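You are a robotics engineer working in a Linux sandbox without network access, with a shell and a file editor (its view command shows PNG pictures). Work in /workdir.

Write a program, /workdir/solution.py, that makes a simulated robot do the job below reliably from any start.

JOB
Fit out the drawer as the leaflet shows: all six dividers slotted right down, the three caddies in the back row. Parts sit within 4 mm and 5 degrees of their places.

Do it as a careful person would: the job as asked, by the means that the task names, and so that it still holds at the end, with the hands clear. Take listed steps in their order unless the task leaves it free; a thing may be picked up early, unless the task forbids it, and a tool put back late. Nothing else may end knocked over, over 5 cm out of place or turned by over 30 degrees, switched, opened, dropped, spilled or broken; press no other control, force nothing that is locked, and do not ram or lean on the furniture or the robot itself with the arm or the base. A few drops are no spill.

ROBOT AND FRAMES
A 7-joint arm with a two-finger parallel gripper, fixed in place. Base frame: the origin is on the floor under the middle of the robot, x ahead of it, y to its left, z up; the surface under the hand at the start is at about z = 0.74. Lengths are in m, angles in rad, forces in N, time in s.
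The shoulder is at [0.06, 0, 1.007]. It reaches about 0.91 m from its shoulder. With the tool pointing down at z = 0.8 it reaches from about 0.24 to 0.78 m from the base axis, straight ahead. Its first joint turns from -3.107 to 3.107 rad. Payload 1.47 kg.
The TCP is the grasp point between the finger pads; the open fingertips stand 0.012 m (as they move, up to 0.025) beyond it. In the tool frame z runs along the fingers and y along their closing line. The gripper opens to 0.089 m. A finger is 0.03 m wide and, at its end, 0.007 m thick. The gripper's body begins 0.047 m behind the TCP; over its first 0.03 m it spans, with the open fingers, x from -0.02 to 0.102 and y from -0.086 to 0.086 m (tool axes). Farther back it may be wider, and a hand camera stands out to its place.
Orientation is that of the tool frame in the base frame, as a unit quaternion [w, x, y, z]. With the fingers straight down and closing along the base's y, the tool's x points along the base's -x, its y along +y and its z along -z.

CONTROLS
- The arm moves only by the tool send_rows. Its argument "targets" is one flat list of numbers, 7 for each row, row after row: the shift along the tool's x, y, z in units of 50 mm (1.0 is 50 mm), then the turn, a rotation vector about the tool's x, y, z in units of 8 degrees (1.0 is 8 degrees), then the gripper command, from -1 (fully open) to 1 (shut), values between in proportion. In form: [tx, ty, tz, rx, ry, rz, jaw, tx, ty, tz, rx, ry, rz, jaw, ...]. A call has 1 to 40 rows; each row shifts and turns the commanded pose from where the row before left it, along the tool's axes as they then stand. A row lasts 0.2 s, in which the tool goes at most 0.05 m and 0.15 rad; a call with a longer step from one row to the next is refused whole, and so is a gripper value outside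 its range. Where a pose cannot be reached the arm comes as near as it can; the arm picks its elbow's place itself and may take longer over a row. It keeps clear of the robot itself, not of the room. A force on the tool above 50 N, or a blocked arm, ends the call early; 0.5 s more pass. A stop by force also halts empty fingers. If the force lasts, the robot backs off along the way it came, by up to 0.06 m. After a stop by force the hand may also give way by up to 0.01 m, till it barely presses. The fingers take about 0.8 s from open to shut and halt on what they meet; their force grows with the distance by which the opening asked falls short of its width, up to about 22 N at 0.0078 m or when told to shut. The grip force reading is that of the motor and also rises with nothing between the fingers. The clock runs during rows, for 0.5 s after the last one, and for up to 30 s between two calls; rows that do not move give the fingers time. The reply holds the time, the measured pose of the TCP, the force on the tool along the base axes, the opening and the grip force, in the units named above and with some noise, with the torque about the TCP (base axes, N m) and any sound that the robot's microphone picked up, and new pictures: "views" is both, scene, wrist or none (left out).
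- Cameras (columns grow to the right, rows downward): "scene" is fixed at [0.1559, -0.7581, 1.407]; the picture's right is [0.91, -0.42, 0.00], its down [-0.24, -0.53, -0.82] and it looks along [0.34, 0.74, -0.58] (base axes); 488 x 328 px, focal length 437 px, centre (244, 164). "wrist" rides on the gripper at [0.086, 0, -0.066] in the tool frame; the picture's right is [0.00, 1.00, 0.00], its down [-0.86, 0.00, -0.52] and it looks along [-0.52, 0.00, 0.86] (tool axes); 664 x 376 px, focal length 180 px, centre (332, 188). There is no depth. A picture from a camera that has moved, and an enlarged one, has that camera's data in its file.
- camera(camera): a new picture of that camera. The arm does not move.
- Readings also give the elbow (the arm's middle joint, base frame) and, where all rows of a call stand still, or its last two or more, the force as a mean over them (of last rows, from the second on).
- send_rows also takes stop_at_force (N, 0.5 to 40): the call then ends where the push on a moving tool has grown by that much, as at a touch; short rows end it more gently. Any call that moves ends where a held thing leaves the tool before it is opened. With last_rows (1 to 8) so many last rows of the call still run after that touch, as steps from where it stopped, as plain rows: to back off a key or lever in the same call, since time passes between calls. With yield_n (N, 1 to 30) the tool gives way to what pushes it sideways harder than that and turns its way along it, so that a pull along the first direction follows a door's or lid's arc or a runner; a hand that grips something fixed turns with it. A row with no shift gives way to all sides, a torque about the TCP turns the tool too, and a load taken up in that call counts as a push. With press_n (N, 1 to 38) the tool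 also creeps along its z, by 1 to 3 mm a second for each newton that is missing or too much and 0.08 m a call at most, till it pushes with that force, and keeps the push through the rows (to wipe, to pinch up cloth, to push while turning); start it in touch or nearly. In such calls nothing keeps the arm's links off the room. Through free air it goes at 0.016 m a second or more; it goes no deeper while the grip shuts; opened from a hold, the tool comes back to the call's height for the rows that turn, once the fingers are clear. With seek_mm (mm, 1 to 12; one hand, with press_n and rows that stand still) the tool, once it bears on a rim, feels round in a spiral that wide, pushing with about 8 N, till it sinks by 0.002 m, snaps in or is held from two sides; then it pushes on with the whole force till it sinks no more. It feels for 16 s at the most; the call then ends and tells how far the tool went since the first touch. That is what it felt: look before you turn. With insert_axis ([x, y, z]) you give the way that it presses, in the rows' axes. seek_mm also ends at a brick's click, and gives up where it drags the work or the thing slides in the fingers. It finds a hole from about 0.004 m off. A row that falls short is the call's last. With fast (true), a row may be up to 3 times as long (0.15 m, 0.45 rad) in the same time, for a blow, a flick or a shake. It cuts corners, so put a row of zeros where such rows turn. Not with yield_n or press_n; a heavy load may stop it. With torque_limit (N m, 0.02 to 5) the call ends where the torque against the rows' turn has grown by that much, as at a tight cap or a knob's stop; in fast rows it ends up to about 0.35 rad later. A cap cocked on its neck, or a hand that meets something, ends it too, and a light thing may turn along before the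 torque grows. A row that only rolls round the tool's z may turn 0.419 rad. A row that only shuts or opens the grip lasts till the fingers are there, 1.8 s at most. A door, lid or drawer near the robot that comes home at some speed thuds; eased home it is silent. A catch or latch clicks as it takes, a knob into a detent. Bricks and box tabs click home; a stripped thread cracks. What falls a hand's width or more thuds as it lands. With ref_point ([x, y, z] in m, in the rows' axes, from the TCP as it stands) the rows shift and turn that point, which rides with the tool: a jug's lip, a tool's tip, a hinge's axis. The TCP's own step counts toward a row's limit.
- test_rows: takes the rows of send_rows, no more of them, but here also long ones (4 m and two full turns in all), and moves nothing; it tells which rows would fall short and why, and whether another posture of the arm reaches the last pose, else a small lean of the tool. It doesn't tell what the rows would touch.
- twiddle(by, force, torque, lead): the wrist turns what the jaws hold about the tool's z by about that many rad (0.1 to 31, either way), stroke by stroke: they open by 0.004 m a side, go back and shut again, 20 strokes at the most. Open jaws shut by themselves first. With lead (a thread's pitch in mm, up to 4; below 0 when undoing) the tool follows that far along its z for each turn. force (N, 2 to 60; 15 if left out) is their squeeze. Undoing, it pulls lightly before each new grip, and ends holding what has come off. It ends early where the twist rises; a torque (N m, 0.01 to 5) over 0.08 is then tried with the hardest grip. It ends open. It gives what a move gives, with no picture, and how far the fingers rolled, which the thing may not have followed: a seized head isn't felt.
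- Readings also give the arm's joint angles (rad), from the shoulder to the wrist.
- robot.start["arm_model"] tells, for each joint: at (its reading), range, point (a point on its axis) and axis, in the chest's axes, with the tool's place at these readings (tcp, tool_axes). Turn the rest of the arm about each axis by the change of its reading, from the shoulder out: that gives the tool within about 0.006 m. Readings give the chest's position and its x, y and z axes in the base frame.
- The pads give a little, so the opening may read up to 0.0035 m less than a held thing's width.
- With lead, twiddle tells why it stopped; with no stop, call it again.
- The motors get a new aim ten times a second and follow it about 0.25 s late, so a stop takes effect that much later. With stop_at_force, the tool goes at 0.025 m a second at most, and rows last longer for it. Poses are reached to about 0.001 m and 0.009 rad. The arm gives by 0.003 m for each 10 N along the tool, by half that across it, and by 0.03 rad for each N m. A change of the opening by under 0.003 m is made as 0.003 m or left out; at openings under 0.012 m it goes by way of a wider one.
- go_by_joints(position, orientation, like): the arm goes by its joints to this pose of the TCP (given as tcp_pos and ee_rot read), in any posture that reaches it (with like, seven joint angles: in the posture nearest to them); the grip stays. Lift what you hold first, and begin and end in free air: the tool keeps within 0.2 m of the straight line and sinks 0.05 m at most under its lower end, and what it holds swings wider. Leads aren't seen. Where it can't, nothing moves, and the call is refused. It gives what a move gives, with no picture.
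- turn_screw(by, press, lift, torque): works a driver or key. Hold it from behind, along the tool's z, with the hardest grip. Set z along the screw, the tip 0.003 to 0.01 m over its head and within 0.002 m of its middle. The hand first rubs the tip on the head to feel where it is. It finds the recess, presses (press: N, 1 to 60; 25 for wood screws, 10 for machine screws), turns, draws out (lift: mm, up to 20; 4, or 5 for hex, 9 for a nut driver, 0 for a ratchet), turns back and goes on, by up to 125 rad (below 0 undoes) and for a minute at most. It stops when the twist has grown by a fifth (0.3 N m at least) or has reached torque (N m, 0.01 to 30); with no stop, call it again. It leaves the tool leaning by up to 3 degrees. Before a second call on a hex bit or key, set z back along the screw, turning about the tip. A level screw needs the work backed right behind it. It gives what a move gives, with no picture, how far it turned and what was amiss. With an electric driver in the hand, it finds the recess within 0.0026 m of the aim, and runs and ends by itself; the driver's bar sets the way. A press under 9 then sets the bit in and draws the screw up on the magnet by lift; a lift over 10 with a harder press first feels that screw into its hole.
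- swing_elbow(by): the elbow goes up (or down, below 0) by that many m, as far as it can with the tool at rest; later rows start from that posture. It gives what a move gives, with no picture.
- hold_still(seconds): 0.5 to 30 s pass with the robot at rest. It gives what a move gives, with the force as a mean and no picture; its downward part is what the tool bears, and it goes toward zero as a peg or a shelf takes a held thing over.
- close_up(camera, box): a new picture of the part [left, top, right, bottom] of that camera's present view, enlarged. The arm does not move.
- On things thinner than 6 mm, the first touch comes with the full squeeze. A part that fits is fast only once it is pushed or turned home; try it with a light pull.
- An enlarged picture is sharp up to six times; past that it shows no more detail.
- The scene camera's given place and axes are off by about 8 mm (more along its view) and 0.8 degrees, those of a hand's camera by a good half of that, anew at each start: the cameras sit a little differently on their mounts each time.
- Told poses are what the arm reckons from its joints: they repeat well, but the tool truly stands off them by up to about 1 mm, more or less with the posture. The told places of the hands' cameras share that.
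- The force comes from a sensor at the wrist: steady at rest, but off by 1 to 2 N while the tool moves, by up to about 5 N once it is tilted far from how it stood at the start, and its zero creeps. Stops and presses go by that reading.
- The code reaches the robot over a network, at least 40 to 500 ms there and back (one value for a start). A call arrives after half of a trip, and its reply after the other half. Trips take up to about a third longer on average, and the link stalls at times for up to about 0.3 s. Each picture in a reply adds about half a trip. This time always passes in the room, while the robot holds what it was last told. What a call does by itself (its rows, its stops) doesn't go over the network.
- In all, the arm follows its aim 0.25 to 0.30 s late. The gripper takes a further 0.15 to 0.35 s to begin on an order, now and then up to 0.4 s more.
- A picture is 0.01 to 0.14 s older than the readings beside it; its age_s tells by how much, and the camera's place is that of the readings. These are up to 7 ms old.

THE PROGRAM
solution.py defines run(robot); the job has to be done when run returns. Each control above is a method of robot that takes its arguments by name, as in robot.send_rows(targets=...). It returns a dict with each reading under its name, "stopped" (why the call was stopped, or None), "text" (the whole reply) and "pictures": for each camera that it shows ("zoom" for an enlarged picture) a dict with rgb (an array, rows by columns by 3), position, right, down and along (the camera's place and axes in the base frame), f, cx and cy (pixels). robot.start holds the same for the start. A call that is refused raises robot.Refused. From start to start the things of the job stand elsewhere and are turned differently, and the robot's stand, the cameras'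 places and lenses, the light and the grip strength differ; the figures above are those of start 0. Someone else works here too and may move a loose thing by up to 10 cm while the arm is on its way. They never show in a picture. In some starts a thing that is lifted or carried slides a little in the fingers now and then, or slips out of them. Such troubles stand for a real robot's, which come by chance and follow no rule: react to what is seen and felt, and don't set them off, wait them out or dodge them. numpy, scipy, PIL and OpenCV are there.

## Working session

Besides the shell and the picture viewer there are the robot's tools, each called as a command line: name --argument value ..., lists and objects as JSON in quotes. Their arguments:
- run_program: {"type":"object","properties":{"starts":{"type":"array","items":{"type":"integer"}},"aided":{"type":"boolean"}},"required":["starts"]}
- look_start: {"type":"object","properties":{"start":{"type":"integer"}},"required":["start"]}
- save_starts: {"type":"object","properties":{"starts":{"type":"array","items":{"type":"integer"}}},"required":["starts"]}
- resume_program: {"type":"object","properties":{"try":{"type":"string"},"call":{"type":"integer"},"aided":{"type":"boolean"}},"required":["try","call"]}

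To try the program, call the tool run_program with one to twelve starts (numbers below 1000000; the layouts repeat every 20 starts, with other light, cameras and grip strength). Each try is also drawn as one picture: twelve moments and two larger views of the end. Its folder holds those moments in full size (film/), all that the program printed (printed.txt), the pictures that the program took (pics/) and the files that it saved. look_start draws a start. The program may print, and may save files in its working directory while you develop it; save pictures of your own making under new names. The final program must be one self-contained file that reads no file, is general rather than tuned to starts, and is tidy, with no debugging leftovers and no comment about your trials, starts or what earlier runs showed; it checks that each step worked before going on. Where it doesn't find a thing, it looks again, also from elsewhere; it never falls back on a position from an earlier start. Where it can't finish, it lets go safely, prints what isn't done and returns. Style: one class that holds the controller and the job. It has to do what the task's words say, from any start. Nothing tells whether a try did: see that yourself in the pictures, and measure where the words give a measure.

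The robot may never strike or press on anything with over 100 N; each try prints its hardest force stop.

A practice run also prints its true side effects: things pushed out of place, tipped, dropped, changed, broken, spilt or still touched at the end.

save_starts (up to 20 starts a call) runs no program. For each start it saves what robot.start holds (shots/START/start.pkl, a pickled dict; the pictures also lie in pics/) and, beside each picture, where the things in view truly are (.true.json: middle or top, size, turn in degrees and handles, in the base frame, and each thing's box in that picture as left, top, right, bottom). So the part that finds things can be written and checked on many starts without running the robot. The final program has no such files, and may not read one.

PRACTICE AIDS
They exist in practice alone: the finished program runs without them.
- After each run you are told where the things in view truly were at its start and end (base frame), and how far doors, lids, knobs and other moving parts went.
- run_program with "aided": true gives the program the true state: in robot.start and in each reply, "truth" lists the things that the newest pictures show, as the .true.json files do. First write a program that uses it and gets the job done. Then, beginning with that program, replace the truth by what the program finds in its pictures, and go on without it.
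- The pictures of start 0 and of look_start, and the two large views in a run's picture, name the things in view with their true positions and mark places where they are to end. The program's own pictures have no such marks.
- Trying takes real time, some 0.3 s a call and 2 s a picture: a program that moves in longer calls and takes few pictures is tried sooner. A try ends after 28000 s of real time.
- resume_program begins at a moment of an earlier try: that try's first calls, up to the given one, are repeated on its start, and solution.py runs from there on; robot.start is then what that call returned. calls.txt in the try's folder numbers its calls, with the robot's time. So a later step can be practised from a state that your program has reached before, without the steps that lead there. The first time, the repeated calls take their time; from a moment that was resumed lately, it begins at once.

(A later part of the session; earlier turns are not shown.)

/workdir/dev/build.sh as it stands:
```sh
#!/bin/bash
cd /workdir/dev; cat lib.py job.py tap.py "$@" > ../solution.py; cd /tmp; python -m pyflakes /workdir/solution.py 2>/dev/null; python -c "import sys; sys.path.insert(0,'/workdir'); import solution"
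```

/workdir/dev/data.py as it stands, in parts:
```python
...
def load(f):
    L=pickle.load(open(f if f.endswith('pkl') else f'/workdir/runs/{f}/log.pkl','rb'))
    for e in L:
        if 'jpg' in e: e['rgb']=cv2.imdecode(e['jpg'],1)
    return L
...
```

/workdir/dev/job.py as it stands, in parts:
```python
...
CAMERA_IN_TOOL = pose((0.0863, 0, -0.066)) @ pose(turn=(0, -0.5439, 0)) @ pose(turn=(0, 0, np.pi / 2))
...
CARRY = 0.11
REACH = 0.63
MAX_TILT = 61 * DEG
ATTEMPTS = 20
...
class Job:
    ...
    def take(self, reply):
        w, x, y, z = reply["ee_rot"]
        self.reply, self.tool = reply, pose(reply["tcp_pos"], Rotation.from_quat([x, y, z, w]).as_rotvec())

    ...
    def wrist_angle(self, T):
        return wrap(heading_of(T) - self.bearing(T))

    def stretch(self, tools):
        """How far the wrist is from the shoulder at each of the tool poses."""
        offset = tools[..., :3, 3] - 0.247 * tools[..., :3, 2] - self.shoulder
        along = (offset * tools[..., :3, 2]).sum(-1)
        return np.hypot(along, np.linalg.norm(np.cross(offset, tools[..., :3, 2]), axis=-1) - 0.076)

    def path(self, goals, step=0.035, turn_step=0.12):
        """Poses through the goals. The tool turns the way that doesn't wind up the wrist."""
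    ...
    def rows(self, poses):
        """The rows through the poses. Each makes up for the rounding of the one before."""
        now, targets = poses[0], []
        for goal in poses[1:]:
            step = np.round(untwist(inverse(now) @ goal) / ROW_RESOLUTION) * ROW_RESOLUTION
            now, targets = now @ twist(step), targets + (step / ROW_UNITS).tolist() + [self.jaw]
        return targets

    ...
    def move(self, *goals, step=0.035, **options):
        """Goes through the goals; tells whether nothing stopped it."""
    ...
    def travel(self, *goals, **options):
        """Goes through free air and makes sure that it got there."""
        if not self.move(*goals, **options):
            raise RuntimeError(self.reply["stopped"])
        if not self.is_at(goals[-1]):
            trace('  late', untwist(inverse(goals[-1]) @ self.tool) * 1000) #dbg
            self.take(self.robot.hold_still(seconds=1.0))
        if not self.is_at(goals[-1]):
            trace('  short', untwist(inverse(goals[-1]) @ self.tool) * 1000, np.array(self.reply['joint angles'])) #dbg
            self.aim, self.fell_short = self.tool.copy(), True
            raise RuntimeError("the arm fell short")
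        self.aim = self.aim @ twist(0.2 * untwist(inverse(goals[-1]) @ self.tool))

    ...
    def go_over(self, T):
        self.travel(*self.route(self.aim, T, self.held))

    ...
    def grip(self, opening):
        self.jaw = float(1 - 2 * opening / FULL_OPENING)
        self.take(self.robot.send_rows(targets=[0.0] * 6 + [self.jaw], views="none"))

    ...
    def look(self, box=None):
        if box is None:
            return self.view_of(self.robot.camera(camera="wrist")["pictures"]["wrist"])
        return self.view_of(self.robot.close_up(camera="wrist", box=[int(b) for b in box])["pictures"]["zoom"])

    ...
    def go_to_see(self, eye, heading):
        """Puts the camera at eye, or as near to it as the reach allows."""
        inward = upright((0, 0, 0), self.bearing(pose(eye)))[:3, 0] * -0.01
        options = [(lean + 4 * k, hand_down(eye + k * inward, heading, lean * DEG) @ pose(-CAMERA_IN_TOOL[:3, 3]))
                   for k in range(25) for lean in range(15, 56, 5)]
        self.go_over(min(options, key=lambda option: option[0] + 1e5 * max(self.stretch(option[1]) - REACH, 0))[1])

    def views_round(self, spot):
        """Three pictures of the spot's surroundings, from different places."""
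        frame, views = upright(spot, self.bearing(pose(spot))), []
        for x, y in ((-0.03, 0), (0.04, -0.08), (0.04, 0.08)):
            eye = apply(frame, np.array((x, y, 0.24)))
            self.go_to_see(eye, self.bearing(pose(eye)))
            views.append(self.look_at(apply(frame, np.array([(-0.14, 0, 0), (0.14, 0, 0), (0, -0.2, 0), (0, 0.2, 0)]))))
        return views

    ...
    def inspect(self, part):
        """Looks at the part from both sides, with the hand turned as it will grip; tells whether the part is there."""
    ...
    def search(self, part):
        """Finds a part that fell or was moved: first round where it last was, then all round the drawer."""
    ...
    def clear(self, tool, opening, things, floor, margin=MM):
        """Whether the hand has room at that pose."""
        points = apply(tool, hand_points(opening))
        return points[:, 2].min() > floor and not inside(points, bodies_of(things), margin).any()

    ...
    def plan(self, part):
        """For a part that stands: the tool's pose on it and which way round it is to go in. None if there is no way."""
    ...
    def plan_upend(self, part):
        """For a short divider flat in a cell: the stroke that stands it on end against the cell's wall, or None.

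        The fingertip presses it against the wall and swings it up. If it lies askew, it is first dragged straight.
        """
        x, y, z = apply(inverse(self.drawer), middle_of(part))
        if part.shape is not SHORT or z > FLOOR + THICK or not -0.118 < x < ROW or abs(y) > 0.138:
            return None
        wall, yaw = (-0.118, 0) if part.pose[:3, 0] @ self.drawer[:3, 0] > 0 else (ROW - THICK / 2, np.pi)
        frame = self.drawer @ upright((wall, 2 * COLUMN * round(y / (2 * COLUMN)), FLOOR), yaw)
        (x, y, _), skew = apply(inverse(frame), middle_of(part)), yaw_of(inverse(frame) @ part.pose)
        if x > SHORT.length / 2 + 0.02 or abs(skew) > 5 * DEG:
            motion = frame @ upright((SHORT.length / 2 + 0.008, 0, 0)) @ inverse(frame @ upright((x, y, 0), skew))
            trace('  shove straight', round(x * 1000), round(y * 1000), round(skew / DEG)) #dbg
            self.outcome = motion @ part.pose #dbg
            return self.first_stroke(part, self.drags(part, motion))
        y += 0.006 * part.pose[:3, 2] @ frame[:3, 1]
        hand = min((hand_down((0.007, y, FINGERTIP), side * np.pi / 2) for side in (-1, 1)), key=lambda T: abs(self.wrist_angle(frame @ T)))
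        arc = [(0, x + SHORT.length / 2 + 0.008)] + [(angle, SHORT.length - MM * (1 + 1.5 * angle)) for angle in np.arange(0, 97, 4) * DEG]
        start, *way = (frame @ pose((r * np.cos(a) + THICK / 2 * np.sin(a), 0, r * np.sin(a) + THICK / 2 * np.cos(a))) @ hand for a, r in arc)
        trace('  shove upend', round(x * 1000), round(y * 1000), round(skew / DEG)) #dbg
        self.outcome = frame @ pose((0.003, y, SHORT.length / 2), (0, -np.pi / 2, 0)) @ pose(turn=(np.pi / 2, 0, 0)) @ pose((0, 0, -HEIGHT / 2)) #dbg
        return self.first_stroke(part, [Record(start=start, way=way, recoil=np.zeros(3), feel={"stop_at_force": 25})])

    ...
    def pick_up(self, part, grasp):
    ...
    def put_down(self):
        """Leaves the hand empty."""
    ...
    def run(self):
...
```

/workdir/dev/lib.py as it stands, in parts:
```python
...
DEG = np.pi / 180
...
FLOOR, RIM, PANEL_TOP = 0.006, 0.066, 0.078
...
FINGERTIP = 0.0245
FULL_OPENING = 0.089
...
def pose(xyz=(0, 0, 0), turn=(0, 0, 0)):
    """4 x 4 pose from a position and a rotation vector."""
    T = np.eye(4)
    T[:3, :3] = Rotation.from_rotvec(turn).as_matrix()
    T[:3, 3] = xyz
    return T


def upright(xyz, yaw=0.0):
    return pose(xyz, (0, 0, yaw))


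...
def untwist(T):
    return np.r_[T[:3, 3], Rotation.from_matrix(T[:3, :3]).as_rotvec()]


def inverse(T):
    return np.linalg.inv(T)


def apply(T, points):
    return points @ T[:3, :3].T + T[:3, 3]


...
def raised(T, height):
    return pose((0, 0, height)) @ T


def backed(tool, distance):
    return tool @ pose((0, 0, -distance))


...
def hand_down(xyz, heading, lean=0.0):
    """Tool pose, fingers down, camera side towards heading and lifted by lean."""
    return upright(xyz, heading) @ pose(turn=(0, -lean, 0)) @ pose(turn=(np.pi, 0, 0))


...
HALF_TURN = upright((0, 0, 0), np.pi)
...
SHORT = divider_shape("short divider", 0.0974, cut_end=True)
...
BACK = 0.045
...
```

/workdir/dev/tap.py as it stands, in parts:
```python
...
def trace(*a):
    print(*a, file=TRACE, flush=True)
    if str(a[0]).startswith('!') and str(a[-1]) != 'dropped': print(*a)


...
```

```bash
cd /workdir/dev; cat > exp6.py <<'EOF'

def MAIN(j):
    part = min((p for p in j.parts if p.shape is SHORT), key=lambda p: p.pose[0, 3]); part.place = j.todo[0][1]
    j.inspect(part)
    j.pick_up(part, j.plan(part).grasp)
    spot = j.drawer @ pose((-0.06, -0.072, FLOOR + 0.003), (0, 0, 0)) @ pose(turn=(0.25, 0, 0))
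    j.held.rest = Record(pose=spot, settled=spot); j.put_down(); part.lost = True
    j.search(part)
    s = j.plan_upend(part)
    j.grip(0); j.go_over(raised(backed(s.start, BACK), 0.02)); j.move(backed(s.start, BACK), s.start, stop_at_force=5)
    for k in range(0, len(s.way), 2):
        j.move(*s.way[max(k - 1, 0):k + 1], step=0.004)
        print(4 * k, j.reply['force'], (j.tool - s.way[k])[:3, 3] * 1000, apply(inverse(j.drawer) @ j.tool, np.array((0, 0, FINGERTIP))) * 1000)
        if k % 4 == 0: j.look((166, 40, 498, 228))
    j.move(raised(j.aim, 0.05))
EOF
./build.sh /tmp/resume.py exp6.py; python - <<'EOF'
import pickle,numpy as np
L=pickle.load(open('/workdir/runs/042_start13/log.pkl','rb'))
for e in L[:12]: print(e['call'],e['tag'][-20:],np.round(e['tool'][:3,3],3),np.round(e['tool'][:3,2],2))
EOF
```

```text
3 MAIN/inspect/look_at [ 0.337 -0.319  0.89 ] [ 0.26  0.   -0.97]
5 MAIN/inspect/look_at [ 0.337 -0.218  0.892] [ 0.26  0.   -0.97]
10 un_code/MAIN/pick_up [ 0.375 -0.269  0.793] [ 0.  0. -1.]
13 N/pick_up/check_grip [ 0.375 -0.268  0.903] [ 0.  0. -1.]
19 /views_round/look_at [ 0.333 -0.091  0.93 ] [ 0.24 -0.09 -0.97]
21 /views_round/look_at [ 0.378 -0.178  0.931] [ 0.23 -0.12 -0.97]
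23 /views_round/look_at [ 0.422 -0.049  0.931] [ 0.25 -0.04 -0.97]
25 arch/inspect/look_at [ 0.398 -0.192  0.872] [ 0.26  0.   -0.97]
27 arch/inspect/look_at [ 0.396 -0.091  0.872] [ 0.26  0.   -0.97]
37 /views_round/look_at [ 0.314 -0.103  0.931] [ 0.24 -0.1  -0.97]
39 /views_round/look_at [ 0.355 -0.192  0.931] [ 0.22 -0.14 -0.97]
41 /views_round/look_at [ 0.406 -0.066  0.932] [ 0.25 -0.05 -0.97]
```

resume_program --try "030_start13" --call 154

```text
start 13: the program ran to its end; ended at 336 s after 51 calls; force stops 0; side effects: none; picture: runs/043_start13/film.png
truly, at the start (base frame, m): long divider middle [0.45, 0.222, 0.777], turned 0.0 degrees; long divider middle [0.45, 0.182, 0.777], turned 0.0 degrees; full-width divider middle [0.45, 0.143, 0.777], turned 0.0 degrees; middle divider middle [0.45, -0.234, 0.777], turned 0.0 degrees; short divider middle [0.375, -0.269, 0.777], turned 0.0 degrees; short divider middle [0.525, -0.27, 0.777], turned 0.0 degrees; oak caddy middle [0.334, -0.328, 0.788], turned 0.0 degrees; oak caddy middle [0.45, -0.329, 0.788], turned 0.0 degrees; oak caddy middle [0.566, -0.329, 0.788], turned 0.0 degrees; orange t-shirt middle [0.47, -0.495, 0.759], its own corners (two of the hem, then the upper outer ends) [[0.542, -0.449, 0.742], [0.561, -0.46, 0.742], [0.508, -0.545, 0.741], [0.534, -0.543, 0.742]], the middle of its top edge [0.375, -0.506, 0.761], 23% lying open; grooved drawer middle [0.444, -0.045, 0.788], turned -90.0 degrees; parts board middle [0.45, -0.06, 0.751], turned -90.0 degrees
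truly, at the end (base frame, m): long divider middle [0.462, -0.092, 0.783], turned 0.0 degrees; long divider middle [0.462, 0.003, 0.783], turned 0.0 degrees; full-width divider middle [0.52, -0.044, 0.783], turned -90.0 degrees; middle divider middle [0.462, 0.001, 0.783], turned -90.0 degrees; short divider middle [0.394, -0.148, 0.758], turned 0.0 degrees; short divider middle [0.525, -0.269, 0.777], turned 0.0 degrees; oak caddy middle [0.334, -0.328, 0.788], turned 0.0 degrees; oak caddy middle [0.45, -0.328, 0.788], turned 0.0 degrees; oak caddy middle [0.566, -0.328, 0.788], turned 0.0 degrees; grooved drawer middle [0.443, -0.044, 0.788], turned -90.0 degrees; parts board middle [0.45, -0.06, 0.751], turned -90.0 degrees; orange t-shirt middle [0.47, -0.495, 0.759], its own corners (two of the hem, then the upper outer ends) [[0.542, -0.449, 0.742], [0.561, -0.46, 0.742], [0.508, -0.545, 0.741], [0.534, -0.543, 0.742]], the middle of its top edge [0.375, -0.506, 0.761], 23% lying open
0 [1.3, -0.7, -0.4] [ 0.77 -0.66 -0.01] [ -13.78 -111.69    8.99]
8 [1.6, -0.6, 0.1] [ 0.   -0.75  0.03] [ -15.34 -111.78   22.39]
16 [0.8, -0.4, 0.0] [ 0.1  -0.34 -0.05] [ -17.83 -111.36   35.29]
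24 [0.6, 0.0, 0.0] [ 0.28 -0.53 -0.2 ] [ -22.02 -111.55   47.5 ]
32 [0.0, 0.0, -0.4] [-0.13 -0.01 -0.58] [ -28.52 -111.04   58.6 ]
40 [0.3, -0.3, -0.2] [-0.16 -0.2  -0.18] [ -36.21 -111.22   69.41]
48 [0.1, -0.2, -0.4] [-0.68  0.01  0.1 ] [ -45.8  -111.01   78.81]
56 [-0.2, -0.1, -0.2] [ 0.35 -0.27 -0.36] [ -55.1  -111.3    86.02]
64 [0.3, 0.1, -0.1] [ 0.31  0.04 -0.32] [ -66.49 -110.98   92.13]
72 [0.2, -0.1, -0.1] [ 0.27 -0.05 -0.08] [ -78.69 -111.07   96.74]
80 [0.3, 0.1, -0.2] [ 0.   -0.43 -0.15] [ -91.69 -111.39   99.25]
88 [-0.1, 0.0, 0.1] [ 0.25 -0.42  0.21] [-104.49 -111.45  100.36]
96 [0.2, -0.3, 0.0] [ 0.36 -0.51 -0.09] [-117.49 -111.54   98.97]
! end: calls 51 pics 16 time 336.3 cpu 7
```

```bash
cd /workdir/dev; sed -i 's/SHORT.length - MM \* (1 + 1.5 \* angle))/SHORT.length - 0.002 - 0.0035 * np.sin(angle))/' job.py; sed -i 's/, apply(inverse(j.drawer) @ j.tool, np.array((0, 0, FINGERTIP))) \* 1000)/)/' exp6.py; ./build.sh /tmp/resume.py exp6.py
```

```text
(no output)
```

resume_program --try "030_start13" --call 154

```text
start 13: the program ran to its end; ended at 336 s after 51 calls; force stops 0; side effects: none; picture: runs/044_start13/film.png
truly, at the start (base frame, m): long divider middle [0.45, 0.222, 0.777], turned 0.0 degrees; long divider middle [0.45, 0.182, 0.777], turned 0.0 degrees; full-width divider middle [0.45, 0.143, 0.777], turned 0.0 degrees; middle divider middle [0.45, -0.234, 0.777], turned 0.0 degrees; short divider middle [0.375, -0.269, 0.777], turned 0.0 degrees; short divider middle [0.525, -0.27, 0.777], turned 0.0 degrees; oak caddy middle [0.334, -0.328, 0.788], turned 0.0 degrees; oak caddy middle [0.45, -0.329, 0.788], turned 0.0 degrees; oak caddy middle [0.566, -0.329, 0.788], turned 0.0 degrees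; orange t-shirt middle [0.47, -0.495, 0.759], its own corners (two of the hem, then the upper outer ends) [[0.542, -0.449, 0.742], [0.561, -0.46, 0.742], [0.508, -0.545, 0.741], [0.534, -0.543, 0.742]], the middle of its top edge [0.375, -0.506, 0.761], 23% lying open; grooved drawer middle [0.444, -0.045, 0.788], turned -90.0 degrees; parts board middle [0.45, -0.06, 0.751], turned -90.0 degrees
truly, at the end (base frame, m): long divider middle [0.462, -0.092, 0.783], turned 0.0 degrees; long divider middle [0.462, 0.003, 0.783], turned 0.0 degrees; full-width divider middle [0.52, -0.045, 0.783], turned -90.0 degrees; middle divider middle [0.462, 0.001, 0.783], turned -90.0 degrees; short divider middle [0.347, -0.149, 0.804], turned -163.0 degrees; short divider middle [0.525, -0.27, 0.777], turned 0.0 degrees; oak caddy middle [0.334, -0.328, 0.788], turned 0.0 degrees; oak caddy middle [0.45, -0.329, 0.788], turned 0.0 degrees; oak caddy middle [0.566, -0.329, 0.788], turned 0.0 degrees; grooved drawer middle [0.443, -0.045, 0.788], turned -90.0 degrees; parts board middle [0.45, -0.06, 0.751], turned -90.0 degrees; orange t-shirt middle [0.47, -0.495, 0.759], its own corners (two of the hem, then the upper outer ends) [[0.542, -0.449, 0.742], [0.561, -0.46, 0.742], [0.508, -0.545, 0.741], [0.534, -0.543, 0.742]], the middle of its top edge [0.375, -0.506, 0.761], 23% lying open
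0 [2.7, 0.0, -0.4] [0.86 0.28 0.5 ]
8 [3.3, -0.2, -0.1] [ 0.86 -0.01  0.42]
16 [3.3, -0.2, 0.4] [1.18 0.1  0.39]
24 [3.7, 0.5, 1.2] [ 1.22 -0.58  0.84]
32 [4.4, 0.5, 2.0] [ 1.88 -0.27  1.19]
40 [3.4, -0.4, 2.5] [1.93 0.05 1.44]
48 [3.7, 1.0, 3.6] [ 1.9  -0.34  2.15]
56 [3.5, 0.2, 4.4] [ 2.32 -0.32  2.27]
64 [3.5, 0.7, 6.4] [ 2.29 -0.6   3.01]
72 [2.5, 0.1, 6.5] [ 1.63 -0.39  3.96]
80 [1.6, 1.4, 8.5] [ 1.92 -0.67  4.59]
88 [0.7, 1.3, 10.6] [ 2.03 -0.76  5.32]
96 [5.8, 2.3, 10.9] [ 4.86 -0.74  6.18]
! end: calls 51 pics 16 time 336.3 cpu 7
```

```bash
cd /workdir/dev; sed -i 's/SHORT.length - 0.002 - 0.0035 \* np.sin(angle))/SHORT.length - 0.0025 - 0.003 * np.sin(angle))/' job.py; cat > exp7.py <<'EOF'

def MAIN(j):
    j.travel(hand_down((0.42, -0.1, 0.95), 0, 0.2))
    why = set()
    for b in (0, -40):
      for z in (0.8, 0.87, 0.93, 1.0):
        for head, lean in ((0, 0), (0, 15), (0, 35), (90, 0), (90, 15), (180, 0), (180, 15), (180, 35)):
            lo, hi = 0.1, 0.46
            for _ in range(5):
                r = (lo + hi) / 2
                F = upright((0, 0, z), b * DEG)
                rep = j.robot.test_rows(targets=j.rows(j.path([j.aim, F @ hand_down((0.46, 0, 0), (head - 1) * DEG, lean * DEG), F @ hand_down((r, 0, 0), (head - 1) * DEG, lean * DEG)], 0.25, 0.5)))
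                if 'every row is in reach' in rep['text']: hi = r
                else: lo = r; why.add(rep['text'][:160].split('(')[-1][:50])
            print('%d/%d:%.2f' % (head, lean, hi), end=' ')
        print('z', z, 'b', b)
    print(list(why)[:5])
EOF
./build.sh /tmp/resume.py exp7.py
```

```text
(no output)
```

resume_program --try "030_start13" --call 154

```text
start 13: the program ran to its end; ended at 319 s after 322 calls; force stops 0; side effects: none; picture: runs/045_start13/film.png
truly, at the start (base frame, m): long divider middle [0.45, 0.222, 0.777], turned 0.0 degrees; long divider middle [0.45, 0.182, 0.777], turned 0.0 degrees; full-width divider middle [0.45, 0.143, 0.777], turned 0.0 degrees; middle divider middle [0.45, -0.234, 0.777], turned 0.0 degrees; short divider middle [0.375, -0.269, 0.777], turned 0.0 degrees; short divider middle [0.525, -0.27, 0.777], turned 0.0 degrees; oak caddy middle [0.334, -0.328, 0.788], turned 0.0 degrees; oak caddy middle [0.45, -0.329, 0.788], turned 0.0 degrees; oak caddy middle [0.566, -0.329, 0.788], turned 0.0 degrees; orange t-shirt middle [0.47, -0.495, 0.759], its own corners (two of the hem, then the upper outer ends) [[0.542, -0.449, 0.742], [0.561, -0.46, 0.742], [0.508, -0.545, 0.741], [0.534, -0.543, 0.742]], the middle of its top edge [0.375, -0.506, 0.761], 23% lying open; grooved drawer middle [0.444, -0.045, 0.788], turned -90.0 degrees; parts board middle [0.45, -0.06, 0.751], turned -90.0 degrees
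truly, at the end (base frame, m): long divider middle [0.463, -0.092, 0.783], turned 0.0 degrees; long divider middle [0.462, 0.003, 0.783], turned 0.0 degrees; full-width divider middle [0.52, -0.044, 0.783], turned -90.0 degrees; middle divider middle [0.462, 0.001, 0.783], turned -90.0 degrees; short divider middle [0.375, -0.269, 0.777], turned 0.0 degrees; short divider middle [0.525, -0.269, 0.777], turned 0.0 degrees; oak caddy middle [0.334, -0.328, 0.788], turned 0.0 degrees; oak caddy middle [0.45, -0.328, 0.788], turned 0.0 degrees; oak caddy middle [0.566, -0.328, 0.788], turned 0.0 degrees; grooved drawer middle [0.444, -0.044, 0.788], turned -90.0 degrees; parts board middle [0.45, -0.06, 0.751], turned -90.0 degrees; drawer leaflet middle [0.799, -0.191, 0.873], turned -83.0 degrees; orange t-shirt middle [0.47, -0.495, 0.759], its own corners (two of the hem, then the upper outer ends) [[0.542, -0.449, 0.742], [0.561, -0.46, 0.742], [0.508, -0.545, 0.741], [0.534, -0.543, 0.742]], the middle of its top edge [0.375, -0.506, 0.761], 23% lying open
0/0:0.24 0/15:0.31 0/35:0.33 90/0:0.24 90/15:0.21 180/0:0.24 180/15:0.21 180/35:0.17 z 0.8 b 0
0/0:0.19 0/15:0.26 0/35:0.29 90/0:0.19 90/15:0.19 180/0:0.24 180/15:0.21 180/35:0.18 z 0.87 b 0
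0/0:0.19 0/15:0.21 0/35:0.33 90/0:0.18 90/15:0.18 180/0:0.25 180/15:0.21 180/35:0.17 z 0.93 b 0
0/0:0.15 0/15:0.16 0/35:0.25 90/0:0.18 90/15:0.18 180/0:0.16 180/15:0.16 180/35:0.17 z 1.0 b 0
0/0:0.21 0/15:0.29 0/35:0.30 90/0:0.21 90/15:0.18 180/0:0.25 180/15:0.19 180/35:0.16 z 0.8 b -40
0/0:0.18 0/15:0.25 0/35:0.30 90/0:0.17 90/15:0.16 180/0:0.22 180/15:0.19 180/35:0.18 z 0.87 b -40
0/0:0.17 0/15:0.19 0/35:0.31 90/0:0.17 90/15:0.17 180/0:0.21 180/15:0.20 180/35:0.17 z 0.93 b -40
0/0:0.13 0/15:0.15 0/35:0.20 90/0:0.16 90/15:0.15 180/0:0.15 180/15:0.15 180/35:0.17 z 1.0 b -40
['1 is at the shoulder); short by 0.03 m and 0.0 rad', "row 5: the arm would meet the robot's body; short ", "row 11: the arm would meet the robot's body; short", "row 6: the arm would meet the robot's body; short ", '1 is at the shoulder); short by 0.051 m and 0.0 ra']
! end: calls 322 pics 0 time 265.3 cpu 1
```

```bash
cd /workdir/dev; python - <<'EOF'
s=open('job.py').read()
def rep(a,b,n=1):
    global s
    assert s.count(a)==n,(s.count(a),a); s=s.replace(a,b)
a=s.index('        options = [(lean + 4 * k, hand_down(eye'); b=s.index('    def views_round(')
s=s[:a]+'''        steps, leans = np.array(list(product(range(-12, 25), range(15, 56, 5)))).T
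        tools = np.array([hand_down(eye + k * inward, heading, lean * DEG) for k, lean in zip(steps, leans)]) @ pose(-CAMERA_IN_TOOL[:3, 3])
        beyond = np.maximum(self.stretch(tools) - REACH, NEAREST - np.linalg.norm(tools[:, :2, 3], axis=1))
        self.go_over(tools[np.argmin(leans + 4 * np.abs(steps) + 1e5 * np.maximum(beyond, 0))])

'''+s[b:]
rep('REACH = 0.63\n','NEAREST, REACH = 0.27, 0.63\n')
rep('''        if not self.move(*goals, **options):
            raise RuntimeError(self.reply["stopped"])
        if not self.is_at''','''        if not self.move(*goals, **options):
            self.fell_short = "robot's body" in self.reply["stopped"]
            raise RuntimeError(self.reply["stopped"])
        if not self.is_at''')
open('job.py','w').write(s)
EOF
cat > drop4.py <<'EOF'


def MAIN(job):
    """Practice only: lets go of parts on purpose, several times each, to exercise the recovery."""
    global ATTEMPTS
    ATTEMPTS = 70
    rng = np.random.default_rng(int(job.robot.start['pictures']['scene']['rgb'].sum()) + SEED)
    plain, count, inspect0, since = job.insert, {}, job.inspect, [0]

    def counted(part):
        since[0] += 1
        if since[0] > 30: raise LookupError('too many attempts')
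        return inspect0(part)
    job.inspect = counted

    def insert(goal):
        part = job.held.part
        k = count[id(part)] = count.get(id(part), 0) + 1
        since[0] = 0
        if k > DROPS[part.shape.name[:4]]:
            return plain(goal)
        part.tried.clear()
        end = job.drawer @ goal @ pose((0, 0, CARRY - FLOOR)) @ inverse(job.held.pose)
        if k > 1:
            backs = [raised(part.stand @ t @ inverse(job.held.pose), CARRY) for t in (np.eye(4), HALF_TURN)]
            job.travel(min(backs, key=lambda T: abs(job.wrist_angle(T)) + 100 * max(job.stretch(T) - REACH, 0)))
        poses = job.path([job.aim, end])
        u = rng.random()
        n = 0 if u < 0.15 else min(int(rng.integers(1, 4)), len(poses) - 1) if u < 0.9 else int(rng.integers(0, len(poses)))
        poses = (poses + [end, end])[:n + 3]
        jaw = float(1 - 2 * 0.012 / FULL_OPENING)
        rows = [np.r_[untwist(inverse(a) @ b) / ([0.05] * 3 + [8 * DEG] * 3), jaw if i >= n - 1 else 1.0] for i, (a, b) in enumerate(zip(poses, poses[1:]))]
        job.take(job.robot.send_rows(targets=np.ravel(rows).tolist(), views="none")); job.aim = job.tool.copy()
        job.grip(0)
        trace(' DROP', part.shape.name[:6], job.robot.calls)
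        raise RuntimeError('dropped')
    job.insert = insert
    job.run()


DROPS = dict(long=1, full=1, midd=2, shor=3, cadd=1)
SEED = 1
EOF
sed -i "s/if str(a\[0\]).startswith('!') and str(a\[-1\]) != 'dropped': print(\*a)/if str(a[0]).startswith(('! end', '! CRASH')): print(*a)/" tap.py
./build.sh; export OMP_NUM_THREADS=1 OPENBLAS_NUM_THREADS=1; time timeout 570 python t22.py odd
```

```text
0 {'SR.': 17, 'R.': 17, '.': 5, 'DRR.': 1}
1 {'R.': 13, '.': 10, 'SR.': 8, 'RR.': 6, 'DRR.': 2, 'SRR.': 1}
2 {'R.': 23, '.': 9, 'RR.': 6, 'DRR.': 1, 'SR.': 1}
3 {'R.': 14, '.': 10, 'SR.': 9, 'RR.': 7}
4 {'RR.': 9, 'R.': 8, 'DUR.': 6, '.': 5, 'DRR.': 4, 'SR.': 3, 'SRR.': 2, 'DR.': 1, 'S.': 1, 'DDRR.': 1}
5 {'DRR.': 16, '.': 9, 'R.': 8, 'RR.': 5, 'SR.': 1, 'S.': 1}
6 {'.': 27, 'R.': 13}
7 {'.': 31, 'R.': 9}
8 {'.': 25, 'R.': 15}
fail 0 of 360 worst time 140
real	7m55.430s
user	15m35.789s
sys	0m2.907s
```

```bash
cd /workdir/dev; ./build.sh drop4.py
```

```text
(no output)
```

run_program --starts '[1,5,7,10,12,18]' --aided true

```text
start 1: the program ran to its end; ended at 242 s after 87 calls; force stops 0; side effects: none; picture: runs/046_start1/film.png
truly, at the start (base frame, m): long divider middle [0.267, 0.511, 0.777], turned 45.0 degrees; long divider middle [0.295, 0.483, 0.777], turned 45.0 degrees; full-width divider middle [0.323, 0.454, 0.777], turned 45.0 degrees; middle divider middle [0.59, 0.188, 0.777], turned 45.0 degrees; short divider middle [0.562, 0.11, 0.777], turned 45.0 degrees; short divider middle [0.668, 0.216, 0.777], turned 45.0 degrees; oak caddy middle [0.575, 0.039, 0.788], turned 45.0 degrees; oak caddy middle [0.657, 0.122, 0.788], turned 45.0 degrees; oak caddy middle [0.738, 0.204, 0.788], turned 45.0 degrees; grooved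 drawer middle [0.451, 0.318, 0.788], turned -45.0 degrees; parts board middle [0.467, 0.311, 0.751], turned -45.0 degrees
truly, at the end (base frame, m): long divider middle [0.267, 0.511, 0.777], turned 45.0 degrees; long divider middle [0.339, 0.445, 0.773], turned 45.0 degrees; full-width divider middle [0.322, 0.456, 0.777], turned 45.0 degrees; middle divider middle [0.59, 0.188, 0.777], turned 45.0 degrees; short divider middle [0.562, 0.11, 0.777], turned 45.0 degrees; short divider middle [0.668, 0.216, 0.777], turned 45.0 degrees; oak caddy middle [0.575, 0.039, 0.788], turned 45.0 degrees; oak caddy middle [0.657, 0.122, 0.788], turned 45.0 degrees; oak caddy middle [0.738, 0.204, 0.788], turned 45.0 degrees; orange t-shirt middle [0.789, 0.018, 0.759], its own corners (two of the hem, then the upper outer ends) [[0.807, 0.101, 0.742], [0.828, 0.107, 0.742], [0.851, 0.009, 0.741], [0.868, 0.029, 0.742]], the middle of its top edge [0.729, -0.057, 0.761], 23% lying open; grooved drawer middle [0.451, 0.318, 0.788], turned -45.0 degrees; parts board middle [0.467, 0.311, 0.751], turned -45.0 degrees; drawer leaflet middle [0.833, 0.504, 0.873], turned -48.0 degrees
Stopped: the long divider is nowhere to be seen. Not put in: long divider, long divider, full-width divider, middle divider, short divider, short divider, caddy, caddy, caddy.
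! end: calls 87 pics 39 time 241.7 cpu 117

start 5: the program ran to its end; ended at 2874 s after 893 calls; force stops 0; side effects: none; picture: runs/046_start5/film.png
truly, at the start (base frame, m): long divider middle [0.4, 0.272, 0.777], turned 0.0 degrees; long divider middle [0.4, 0.232, 0.777], turned 0.0 degrees; full-width divider middle [0.4, 0.192, 0.777], turned 0.0 degrees; middle divider middle [0.4, -0.185, 0.777], turned 0.0 degrees; short divider middle [0.325, -0.22, 0.777], turned 0.0 degrees; short divider middle [0.475, -0.22, 0.777], turned 0.0 degrees; oak caddy middle [0.284, -0.279, 0.788], turned 0.0 degrees; oak caddy middle [0.4, -0.279, 0.788], turned 0.0 degrees; oak caddy middle [0.516, -0.279, 0.788], turned 0.0 degrees; grooved drawer middle [0.394, 0.005, 0.788], turned -90.0 degrees; parts board middle [0.4, -0.01, 0.751], turned -90.0 degrees; drawer leaflet middle [0.735, -0.089, 0.873], turned -87.0 degrees
truly, at the end (base frame, m): long divider middle [0.412, -0.042, 0.783], turned 0.0 degrees; long divider middle [0.412, 0.052, 0.783], turned 180.0 degrees; full-width divider middle [0.47, 0.005, 0.783], turned -90.0 degrees; short divider middle [0.325, -0.221, 0.777], turned 0.0 degrees; short divider middle [0.475, -0.221, 0.777], turned 0.0 degrees; oak caddy middle [0.284, -0.279, 0.788], turned 0.0 degrees; oak caddy middle [0.4, -0.279, 0.788], turned 0.0 degrees; oak caddy middle [0.516, -0.279, 0.788], turned 0.0 degrees; orange t-shirt middle [0.421, 0.428, 0.757], its own corners (two of the hem, then the upper outer ends) [[0.296, 0.386, 0.742], [0.256, 0.417, 0.742], [0.377, 0.5, 0.741], [0.349, 0.502, 0.741]], the middle of its top edge [0.533, 0.407, 0.742], 25% lying open; grooved drawer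 middle [0.394, 0.005, 0.788], turned -90.0 degrees; parts board middle [0.4, -0.01, 0.751], turned -90.0 degrees
Stopped: the middle divider is nowhere to be seen. Not put in: middle divider, short divider, short divider, caddy, caddy, caddy.
! end: calls 893 pics 272 time 2873.9 cpu 1479

start 7: the program ran to its end; ended at 2102 s after 793 calls; force stops 0; side effects: none; picture: runs/046_start7/film.png
truly, at the start (base frame, m): long divider middle [0.337, 0.511, 0.777], turned 45.0 degrees; long divider middle [0.366, 0.483, 0.777], turned 45.0 degrees; full-width divider middle [0.394, 0.454, 0.777], turned 45.0 degrees; middle divider middle [0.661, 0.188, 0.777], turned 45.0 degrees; short divider middle [0.632, 0.11, 0.777], turned 45.0 degrees; short divider middle [0.738, 0.216, 0.777], turned 45.0 degrees; oak caddy middle [0.645, 0.04, 0.788], turned 45.0 degrees; oak caddy middle [0.727, 0.122, 0.788], turned 45.0 degrees; oak caddy middle [0.809, 0.204, 0.788], turned 45.0 degrees; grooved drawer middle [0.522, 0.318, 0.788], turned -45.0 degrees; parts board middle [0.537, 0.311, 0.751], turned -45.0 degrees
truly, at the end (base frame, m): long divider middle [0.568, 0.297, 0.783], turned 45.0 degrees; long divider middle [0.501, 0.364, 0.783], turned 45.0 degrees; full-width divider middle [0.576, 0.372, 0.783], turned -45.0 degrees; middle divider middle [0.583, 0.148, 0.776], turned 46.0 degrees; short divider middle [0.632, 0.11, 0.777], turned 45.0 degrees; short divider middle [0.738, 0.216, 0.777], turned 45.0 degrees; oak caddy middle [0.645, 0.04, 0.788], turned 45.0 degrees; oak caddy middle [0.727, 0.122, 0.788], turned 45.0 degrees; oak caddy middle [0.809, 0.204, 0.788], turned 45.0 degrees; orange t-shirt middle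 [0.86, 0.018, 0.759], its own corners (two of the hem, then the upper outer ends) [[0.877, 0.101, 0.742], [0.899, 0.107, 0.742], [0.921, 0.009, 0.741], [0.938, 0.029, 0.742]], the middle of its top edge [0.8, -0.057, 0.761], 23% lying open; grooved drawer middle [0.522, 0.318, 0.788], turned -45.0 degrees; parts board middle [0.537, 0.311, 0.751], turned -45.0 degrees
Stopped: the middle divider is nowhere to be seen. Not put in: middle divider, short divider, short divider, caddy, caddy, caddy.
! end: calls 793 pics 227 time 2101.9 cpu 852

start 10: the program ran to its end; ended at 550 s after 191 calls; force stops 0; side effects: none; picture: runs/046_start10/film.png
truly, at the start (base frame, m): long divider middle [0.231, 0.617, 0.777], turned 45.0 degrees; long divider middle [0.26, 0.589, 0.777], turned 45.0 degrees; full-width divider middle [0.288, 0.56, 0.777], turned 45.0 degrees; middle divider middle [0.555, 0.294, 0.777], turned 45.0 degrees; short divider middle [0.526, 0.216, 0.777], turned 45.0 degrees; short divider middle [0.632, 0.322, 0.777], turned 45.0 degrees; oak caddy middle [0.539, 0.146, 0.788], turned 45.0 degrees; oak caddy middle [0.621, 0.228, 0.788], turned 45.0 degrees; oak caddy middle [0.703, 0.31, 0.788], turned 45.0 degrees; grooved drawer middle [0.416, 0.424, 0.788], turned -45.0 degrees
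truly, at the end (base frame, m): long divider middle [0.312, 0.559, 0.773], turned 45.0 degrees; long divider middle [0.396, 0.47, 0.783], turned 45.0 degrees; full-width divider middle [0.287, 0.562, 0.777], turned 45.0 degrees; middle divider middle [0.555, 0.294, 0.777], turned 45.0 degrees; short divider middle [0.526, 0.216, 0.777], turned 45.0 degrees; short divider middle [0.632, 0.322, 0.777], turned 45.0 degrees; oak caddy middle [0.539, 0.146, 0.788], turned 45.0 degrees; oak caddy middle [0.621, 0.228, 0.788], turned 45.0 degrees; oak caddy middle [0.703, 0.31, 0.788], turned 45.0 degrees; orange t-shirt middle [0.754, 0.124, 0.759], its own corners (two of the hem, then the upper outer ends) [[0.771, 0.207, 0.742], [0.793, 0.213, 0.742], [0.815, 0.115, 0.741], [0.832, 0.136, 0.742]], the middle of its top edge [0.693, 0.049, 0.761], 23% lying open; grooved drawer middle [0.416, 0.424, 0.788], turned -45.0 degrees; parts board middle [0.431, 0.417, 0.751], turned -45.0 degrees
Stopped: the long divider is nowhere to be seen. Not put in: long divider, full-width divider, middle divider, short divider, short divider, caddy, caddy, caddy.
! end: calls 191 pics 74 time 549.8 cpu 203

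start 12: the program ran to its end; ended at 1294 s after 517 calls; force stops 0; side effects: none; picture: runs/046_start12/film.png
truly, at the start (base frame, m): long divider middle [0.231, 0.476, 0.777], turned 45.0 degrees; long divider middle [0.26, 0.447, 0.777], turned 45.0 degrees; full-width divider middle [0.288, 0.419, 0.777], turned 45.0 degrees; middle divider middle [0.555, 0.153, 0.777], turned 45.0 degrees; short divider middle [0.526, 0.075, 0.777], turned 45.0 degrees; short divider middle [0.632, 0.181, 0.777], turned 45.0 degrees; oak caddy middle [0.539, 0.004, 0.788], turned 45.0 degrees; oak caddy middle [0.621, 0.086, 0.788], turned 45.0 degrees; oak caddy middle [0.703, 0.168, 0.788], turned 45.0 degrees; grooved drawer middle [0.416, 0.282, 0.788], turned -45.0 degrees; parts board middle [0.431, 0.276, 0.751], turned -45.0 degrees; orange t-shirt middle [0.754, -0.017, 0.759], its own corners (two of the hem, then the upper outer ends) [[0.771, 0.066, 0.742], [0.793, 0.072, 0.742], [0.815, -0.026, 0.741], [0.832, -0.006, 0.742]], the middle of its top edge [0.693, -0.092, 0.761], 23% lying open
truly, at the end (base frame, m): long divider middle [0.465, 0.265, 0.783], turned -135.0 degrees; long divider middle [0.399, 0.332, 0.783], turned -135.0 degrees; full-width divider middle [0.473, 0.34, 0.783], turned 135.0 degrees; middle divider middle [0.58, 0.203, 0.781], turned 45.0 degrees; short divider middle [0.27, 0.458, 0.777], turned -136.0 degrees; short divider middle [0.22, 0.466, 0.777], turned -135.0 degrees; oak caddy middle [0.539, 0.004, 0.788], turned 45.0 degrees; oak caddy middle [0.407, 0.342, 0.85], turned 143.0 degrees; oak caddy middle [0.703, 0.168, 0.788], turned 45.0 degrees; grooved drawer middle [0.419, 0.286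, 0.788], turned -45.0 degrees; parts board middle [0.431, 0.276, 0.751], turned -45.0 degrees; drawer leaflet middle [0.774, 0.494, 0.873], turned -35.0 degrees; orange t-shirt middle [0.754, -0.017, 0.759], its own corners (two of the hem, then the upper outer ends) [[0.771, 0.066, 0.742], [0.793, 0.072, 0.742], [0.815, -0.026, 0.741], [0.832, -0.006, 0.742]], the middle of its top edge [0.693, -0.092, 0.761], 23% lying open
Stopped: the fingers can't get at the middle divider. Not put in: middle divider, short divider, short divider, caddy, caddy, caddy.
! end: calls 517 pics 156 time 1294.3 cpu 1209

start 18: the program ran to its end; ended at 3509 s after 1337 calls; force stops 1, the hardest at 50 N; side effects: none; picture: runs/046_start18/film.png
truly, at the start (base frame, m): long divider middle [0.4, 0.172, 0.777], turned 0.0 degrees; long divider middle [0.4, 0.132, 0.777], turned 0.0 degrees; full-width divider middle [0.4, 0.092, 0.777], turned 0.0 degrees; middle divider middle [0.4, -0.285, 0.777], turned 0.0 degrees; short divider middle [0.325, -0.32, 0.777], turned 0.0 degrees; short divider middle [0.475, -0.32, 0.777], turned 0.0 degrees; oak caddy middle [0.284, -0.379, 0.788], turned 0.0 degrees; oak caddy middle [0.4, -0.379, 0.788], turned 0.0 degrees; oak caddy middle [0.516, -0.379, 0.788], turned 0.0 degrees; orange t-shirt middle [0.42, -0.545, 0.759], its own corners (two of the hem, then the upper outer ends) [[0.492, -0.499, 0.742], [0.511, -0.51, 0.742], [0.458, -0.595, 0.741], [0.484, -0.593, 0.742]], the middle of its top edge [0.325, -0.556, 0.761], 23% lying open
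truly, at the end (base frame, m): long divider middle [0.413, -0.142, 0.783], turned 0.0 degrees; long divider middle [0.412, -0.048, 0.783], turned -180.0 degrees; full-width divider middle [0.47, -0.095, 0.783], turned -90.0 degrees; middle divider middle [0.412, -0.05, 0.783], turned -90.0 degrees; short divider middle [0.516, -0.275, 0.752], turned -179.0 degrees; short divider middle [0.385, 0.131, 0.777], turned 180.0 degrees; oak caddy middle [0.284, -0.379, 0.788], turned 0.0 degrees; oak caddy middle [0.4, -0.379, 0.788], turned 0.0 degrees; oak caddy middle [0.412, -0.048, 0.85], turned 90.0 degrees; grooved drawer middle [0.393, -0.095, 0.788], turned -90.0 degrees; parts board middle [0.4, -0.11, 0.751], turned -90.0 degrees; orange t-shirt middle [0.42, -0.545, 0.759], its own corners (two of the hem, then the upper outer ends) [[0.491, -0.499, 0.742], [0.511, -0.51, 0.742], [0.458, -0.595, 0.741], [0.484, -0.593, 0.742]], the middle of its top edge [0.325, -0.556, 0.761], 23% lying open; drawer leaflet middle [0.839, -0.189, 0.873], turned -83.0 degrees
Stopped: the fingers can't get at the short divider. Not put in: short divider, short divider, caddy, caddy, caddy.
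! end: calls 1337 pics 384 time 3508.9 cpu 1750
```

```bash
cd /workdir/dev; cat > sum.py <<'EOF'
"""sum.py RUNPREFIX: one line of letters per drop"""
import sys,glob,re
for f in sorted(glob.glob(f'/workdir/runs/{sys.argv[1]}*/trace.txt')):
    out=''
    for l in open(f):
        s=l.strip()
        if s.startswith(('DROP','!DROP')): out+=' | %s%s:'%(s.split()[1][:2],s.split()[-1])
        elif s.startswith('rescue'): out+='R'
        elif s.startswith('shove'): out+='D' if 'press_n' in s or 'straight' in s else 'U' if 'upend' in s else 'S'
        elif s.startswith('search []'): out+='?'
        elif s.startswith('plan'): out+='.'
        elif s.startswith('! press'): out+='P'
        elif s.startswith('! unwind'): out+='W'
        elif s.startswith('! entry'): out+='E'
        elif s.startswith('! trouble') and 'dropped' not in s:
            out+='(%s)'%next((v for k,v in {'met some':'met','freely':'stuck',"didn't shut":'empty','slid in':'slid','slipped':'SLIP','left the tool':'SLIP','fell short':'short','blocked':'blocked','made out':'nodrawer'}.items() if k in s),s[20:70])
    print(f.split('/')[-2],out)
EOF
python sum.py 046
```

```text
046_start1 . | lo39:??????
046_start10 . | lo39:R.. | lo108:?S???
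046_start12 . | lo39:SR.. | lo126:SR.. | fu233:RR.. | mi320:SSSSSSRSSRR
046_start18 . | lo39:SR..(SLIP). | lo144:SR.. | fu230:DDDDDDDDRR.. | mi453:DDDDDDDDDSDR(SLIP)RR. | mi713:DDDDDDDRR(SLIP)RR.. | sh961:R(stuck)R(stuck)DR(stuck)R(SLIP)DDDDS(short)WDDDDRDDDDR
046_start5 . | lo39:R(stuck)R(stuck)DDDDDDDDDDDDDDDDDSSRR.. | lo497:SR.. | fu584:R.. | mi654:DDDWDDDRRR. | mi841:?????
046_start7 . | lo39:R(short)WDDDDDDDDSR(stuck)R(stuck)R(stuck)R.(short)W. | lo460:R.. | fu529:RR.. | mi616:RR. | mi671:?S????D??????
```

```bash
cd /workdir; ls; ls dev; wc -l dev/lib.py dev/job.py; cat dev/build.sh; cat dev/ev.sh
```

```text
dev
pics
runs
shots
solution.py
start0
trace.txt
v
addtint.py
build.sh
cache_022_start5.npy
cache_022_start7.npy
cache_022_start8.npy
cache_023_start22.npy
cache_023_start27.npy
cache_026_start21.npy
cache_029_start21.npy
cache_039_start1.npy
cache_039_start4.npy
cache_039_start8.npy
core.py
data.py
drop1.py
drop2.py
drop3.py
drop4.py
dropposes.pkl
drops.pkl
ev.sh
exp1.py
exp2.py
exp3.py
exp4.py
exp5.py
exp6.py
exp7.py
fit1.py
fit2.pkl
fit2.py
fit3.pkl
fit3.py
fit4.py
fitcaddy.py
geo.py
grip.py
job.py
job_v1.py
job_v2.py
job_v3.py
job_v4.py
lib.py
lib_v1.py
lib_v2.py
lib_v3.py
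lib_v4.py
mkdrops.py
o1.py
pics.py
port.py
port2.py
port3.py
proto.py
show.py
sim.py
simdrops.pkl
state.py
sum.py
t1.py
t10.py
t11.py
t12.py
t13.py
t14.py
t15.py
t16.py
t17.py
t18.py
t19.py
t2.py
t20.py
t21.py
t22.py
t23.py
t24.py
t25.py
t3.py
t4.py
t5.py
t6.py
t7.py
t8.py
t9.py
tap.py
tr.sh
  792 dev/lib.py
  854 dev/job.py
 1646 total
#!/bin/bash
cd /workdir/dev; cat lib.py job.py tap.py "$@" > ../solution.py; cd /tmp; python -m pyflakes /workdir/solution.py 2>/dev/null; python -c "import sys; sys.path.insert(0,'/workdir'); import solution"
#!/bin/bash
# events only
grep "DROP\|search\|rescue\|shove\|stroke\|late\|trouble\|shut\|lift\|set down\|short \[\|unwind\|press\|stop .*\(take_hold\|travel\|shove\)\|inspect.*tilt [1-9][0-9]" /workdir/runs/$1/trace.txt | grep -v "lift 0.006[01]* [01]\.\|dropped" | sed 's/inspect \[[^]]*\]/inspect/; s/  */ /g' | cut -c1-150 | sed -n "${2:-1},${3:-60}p"
```

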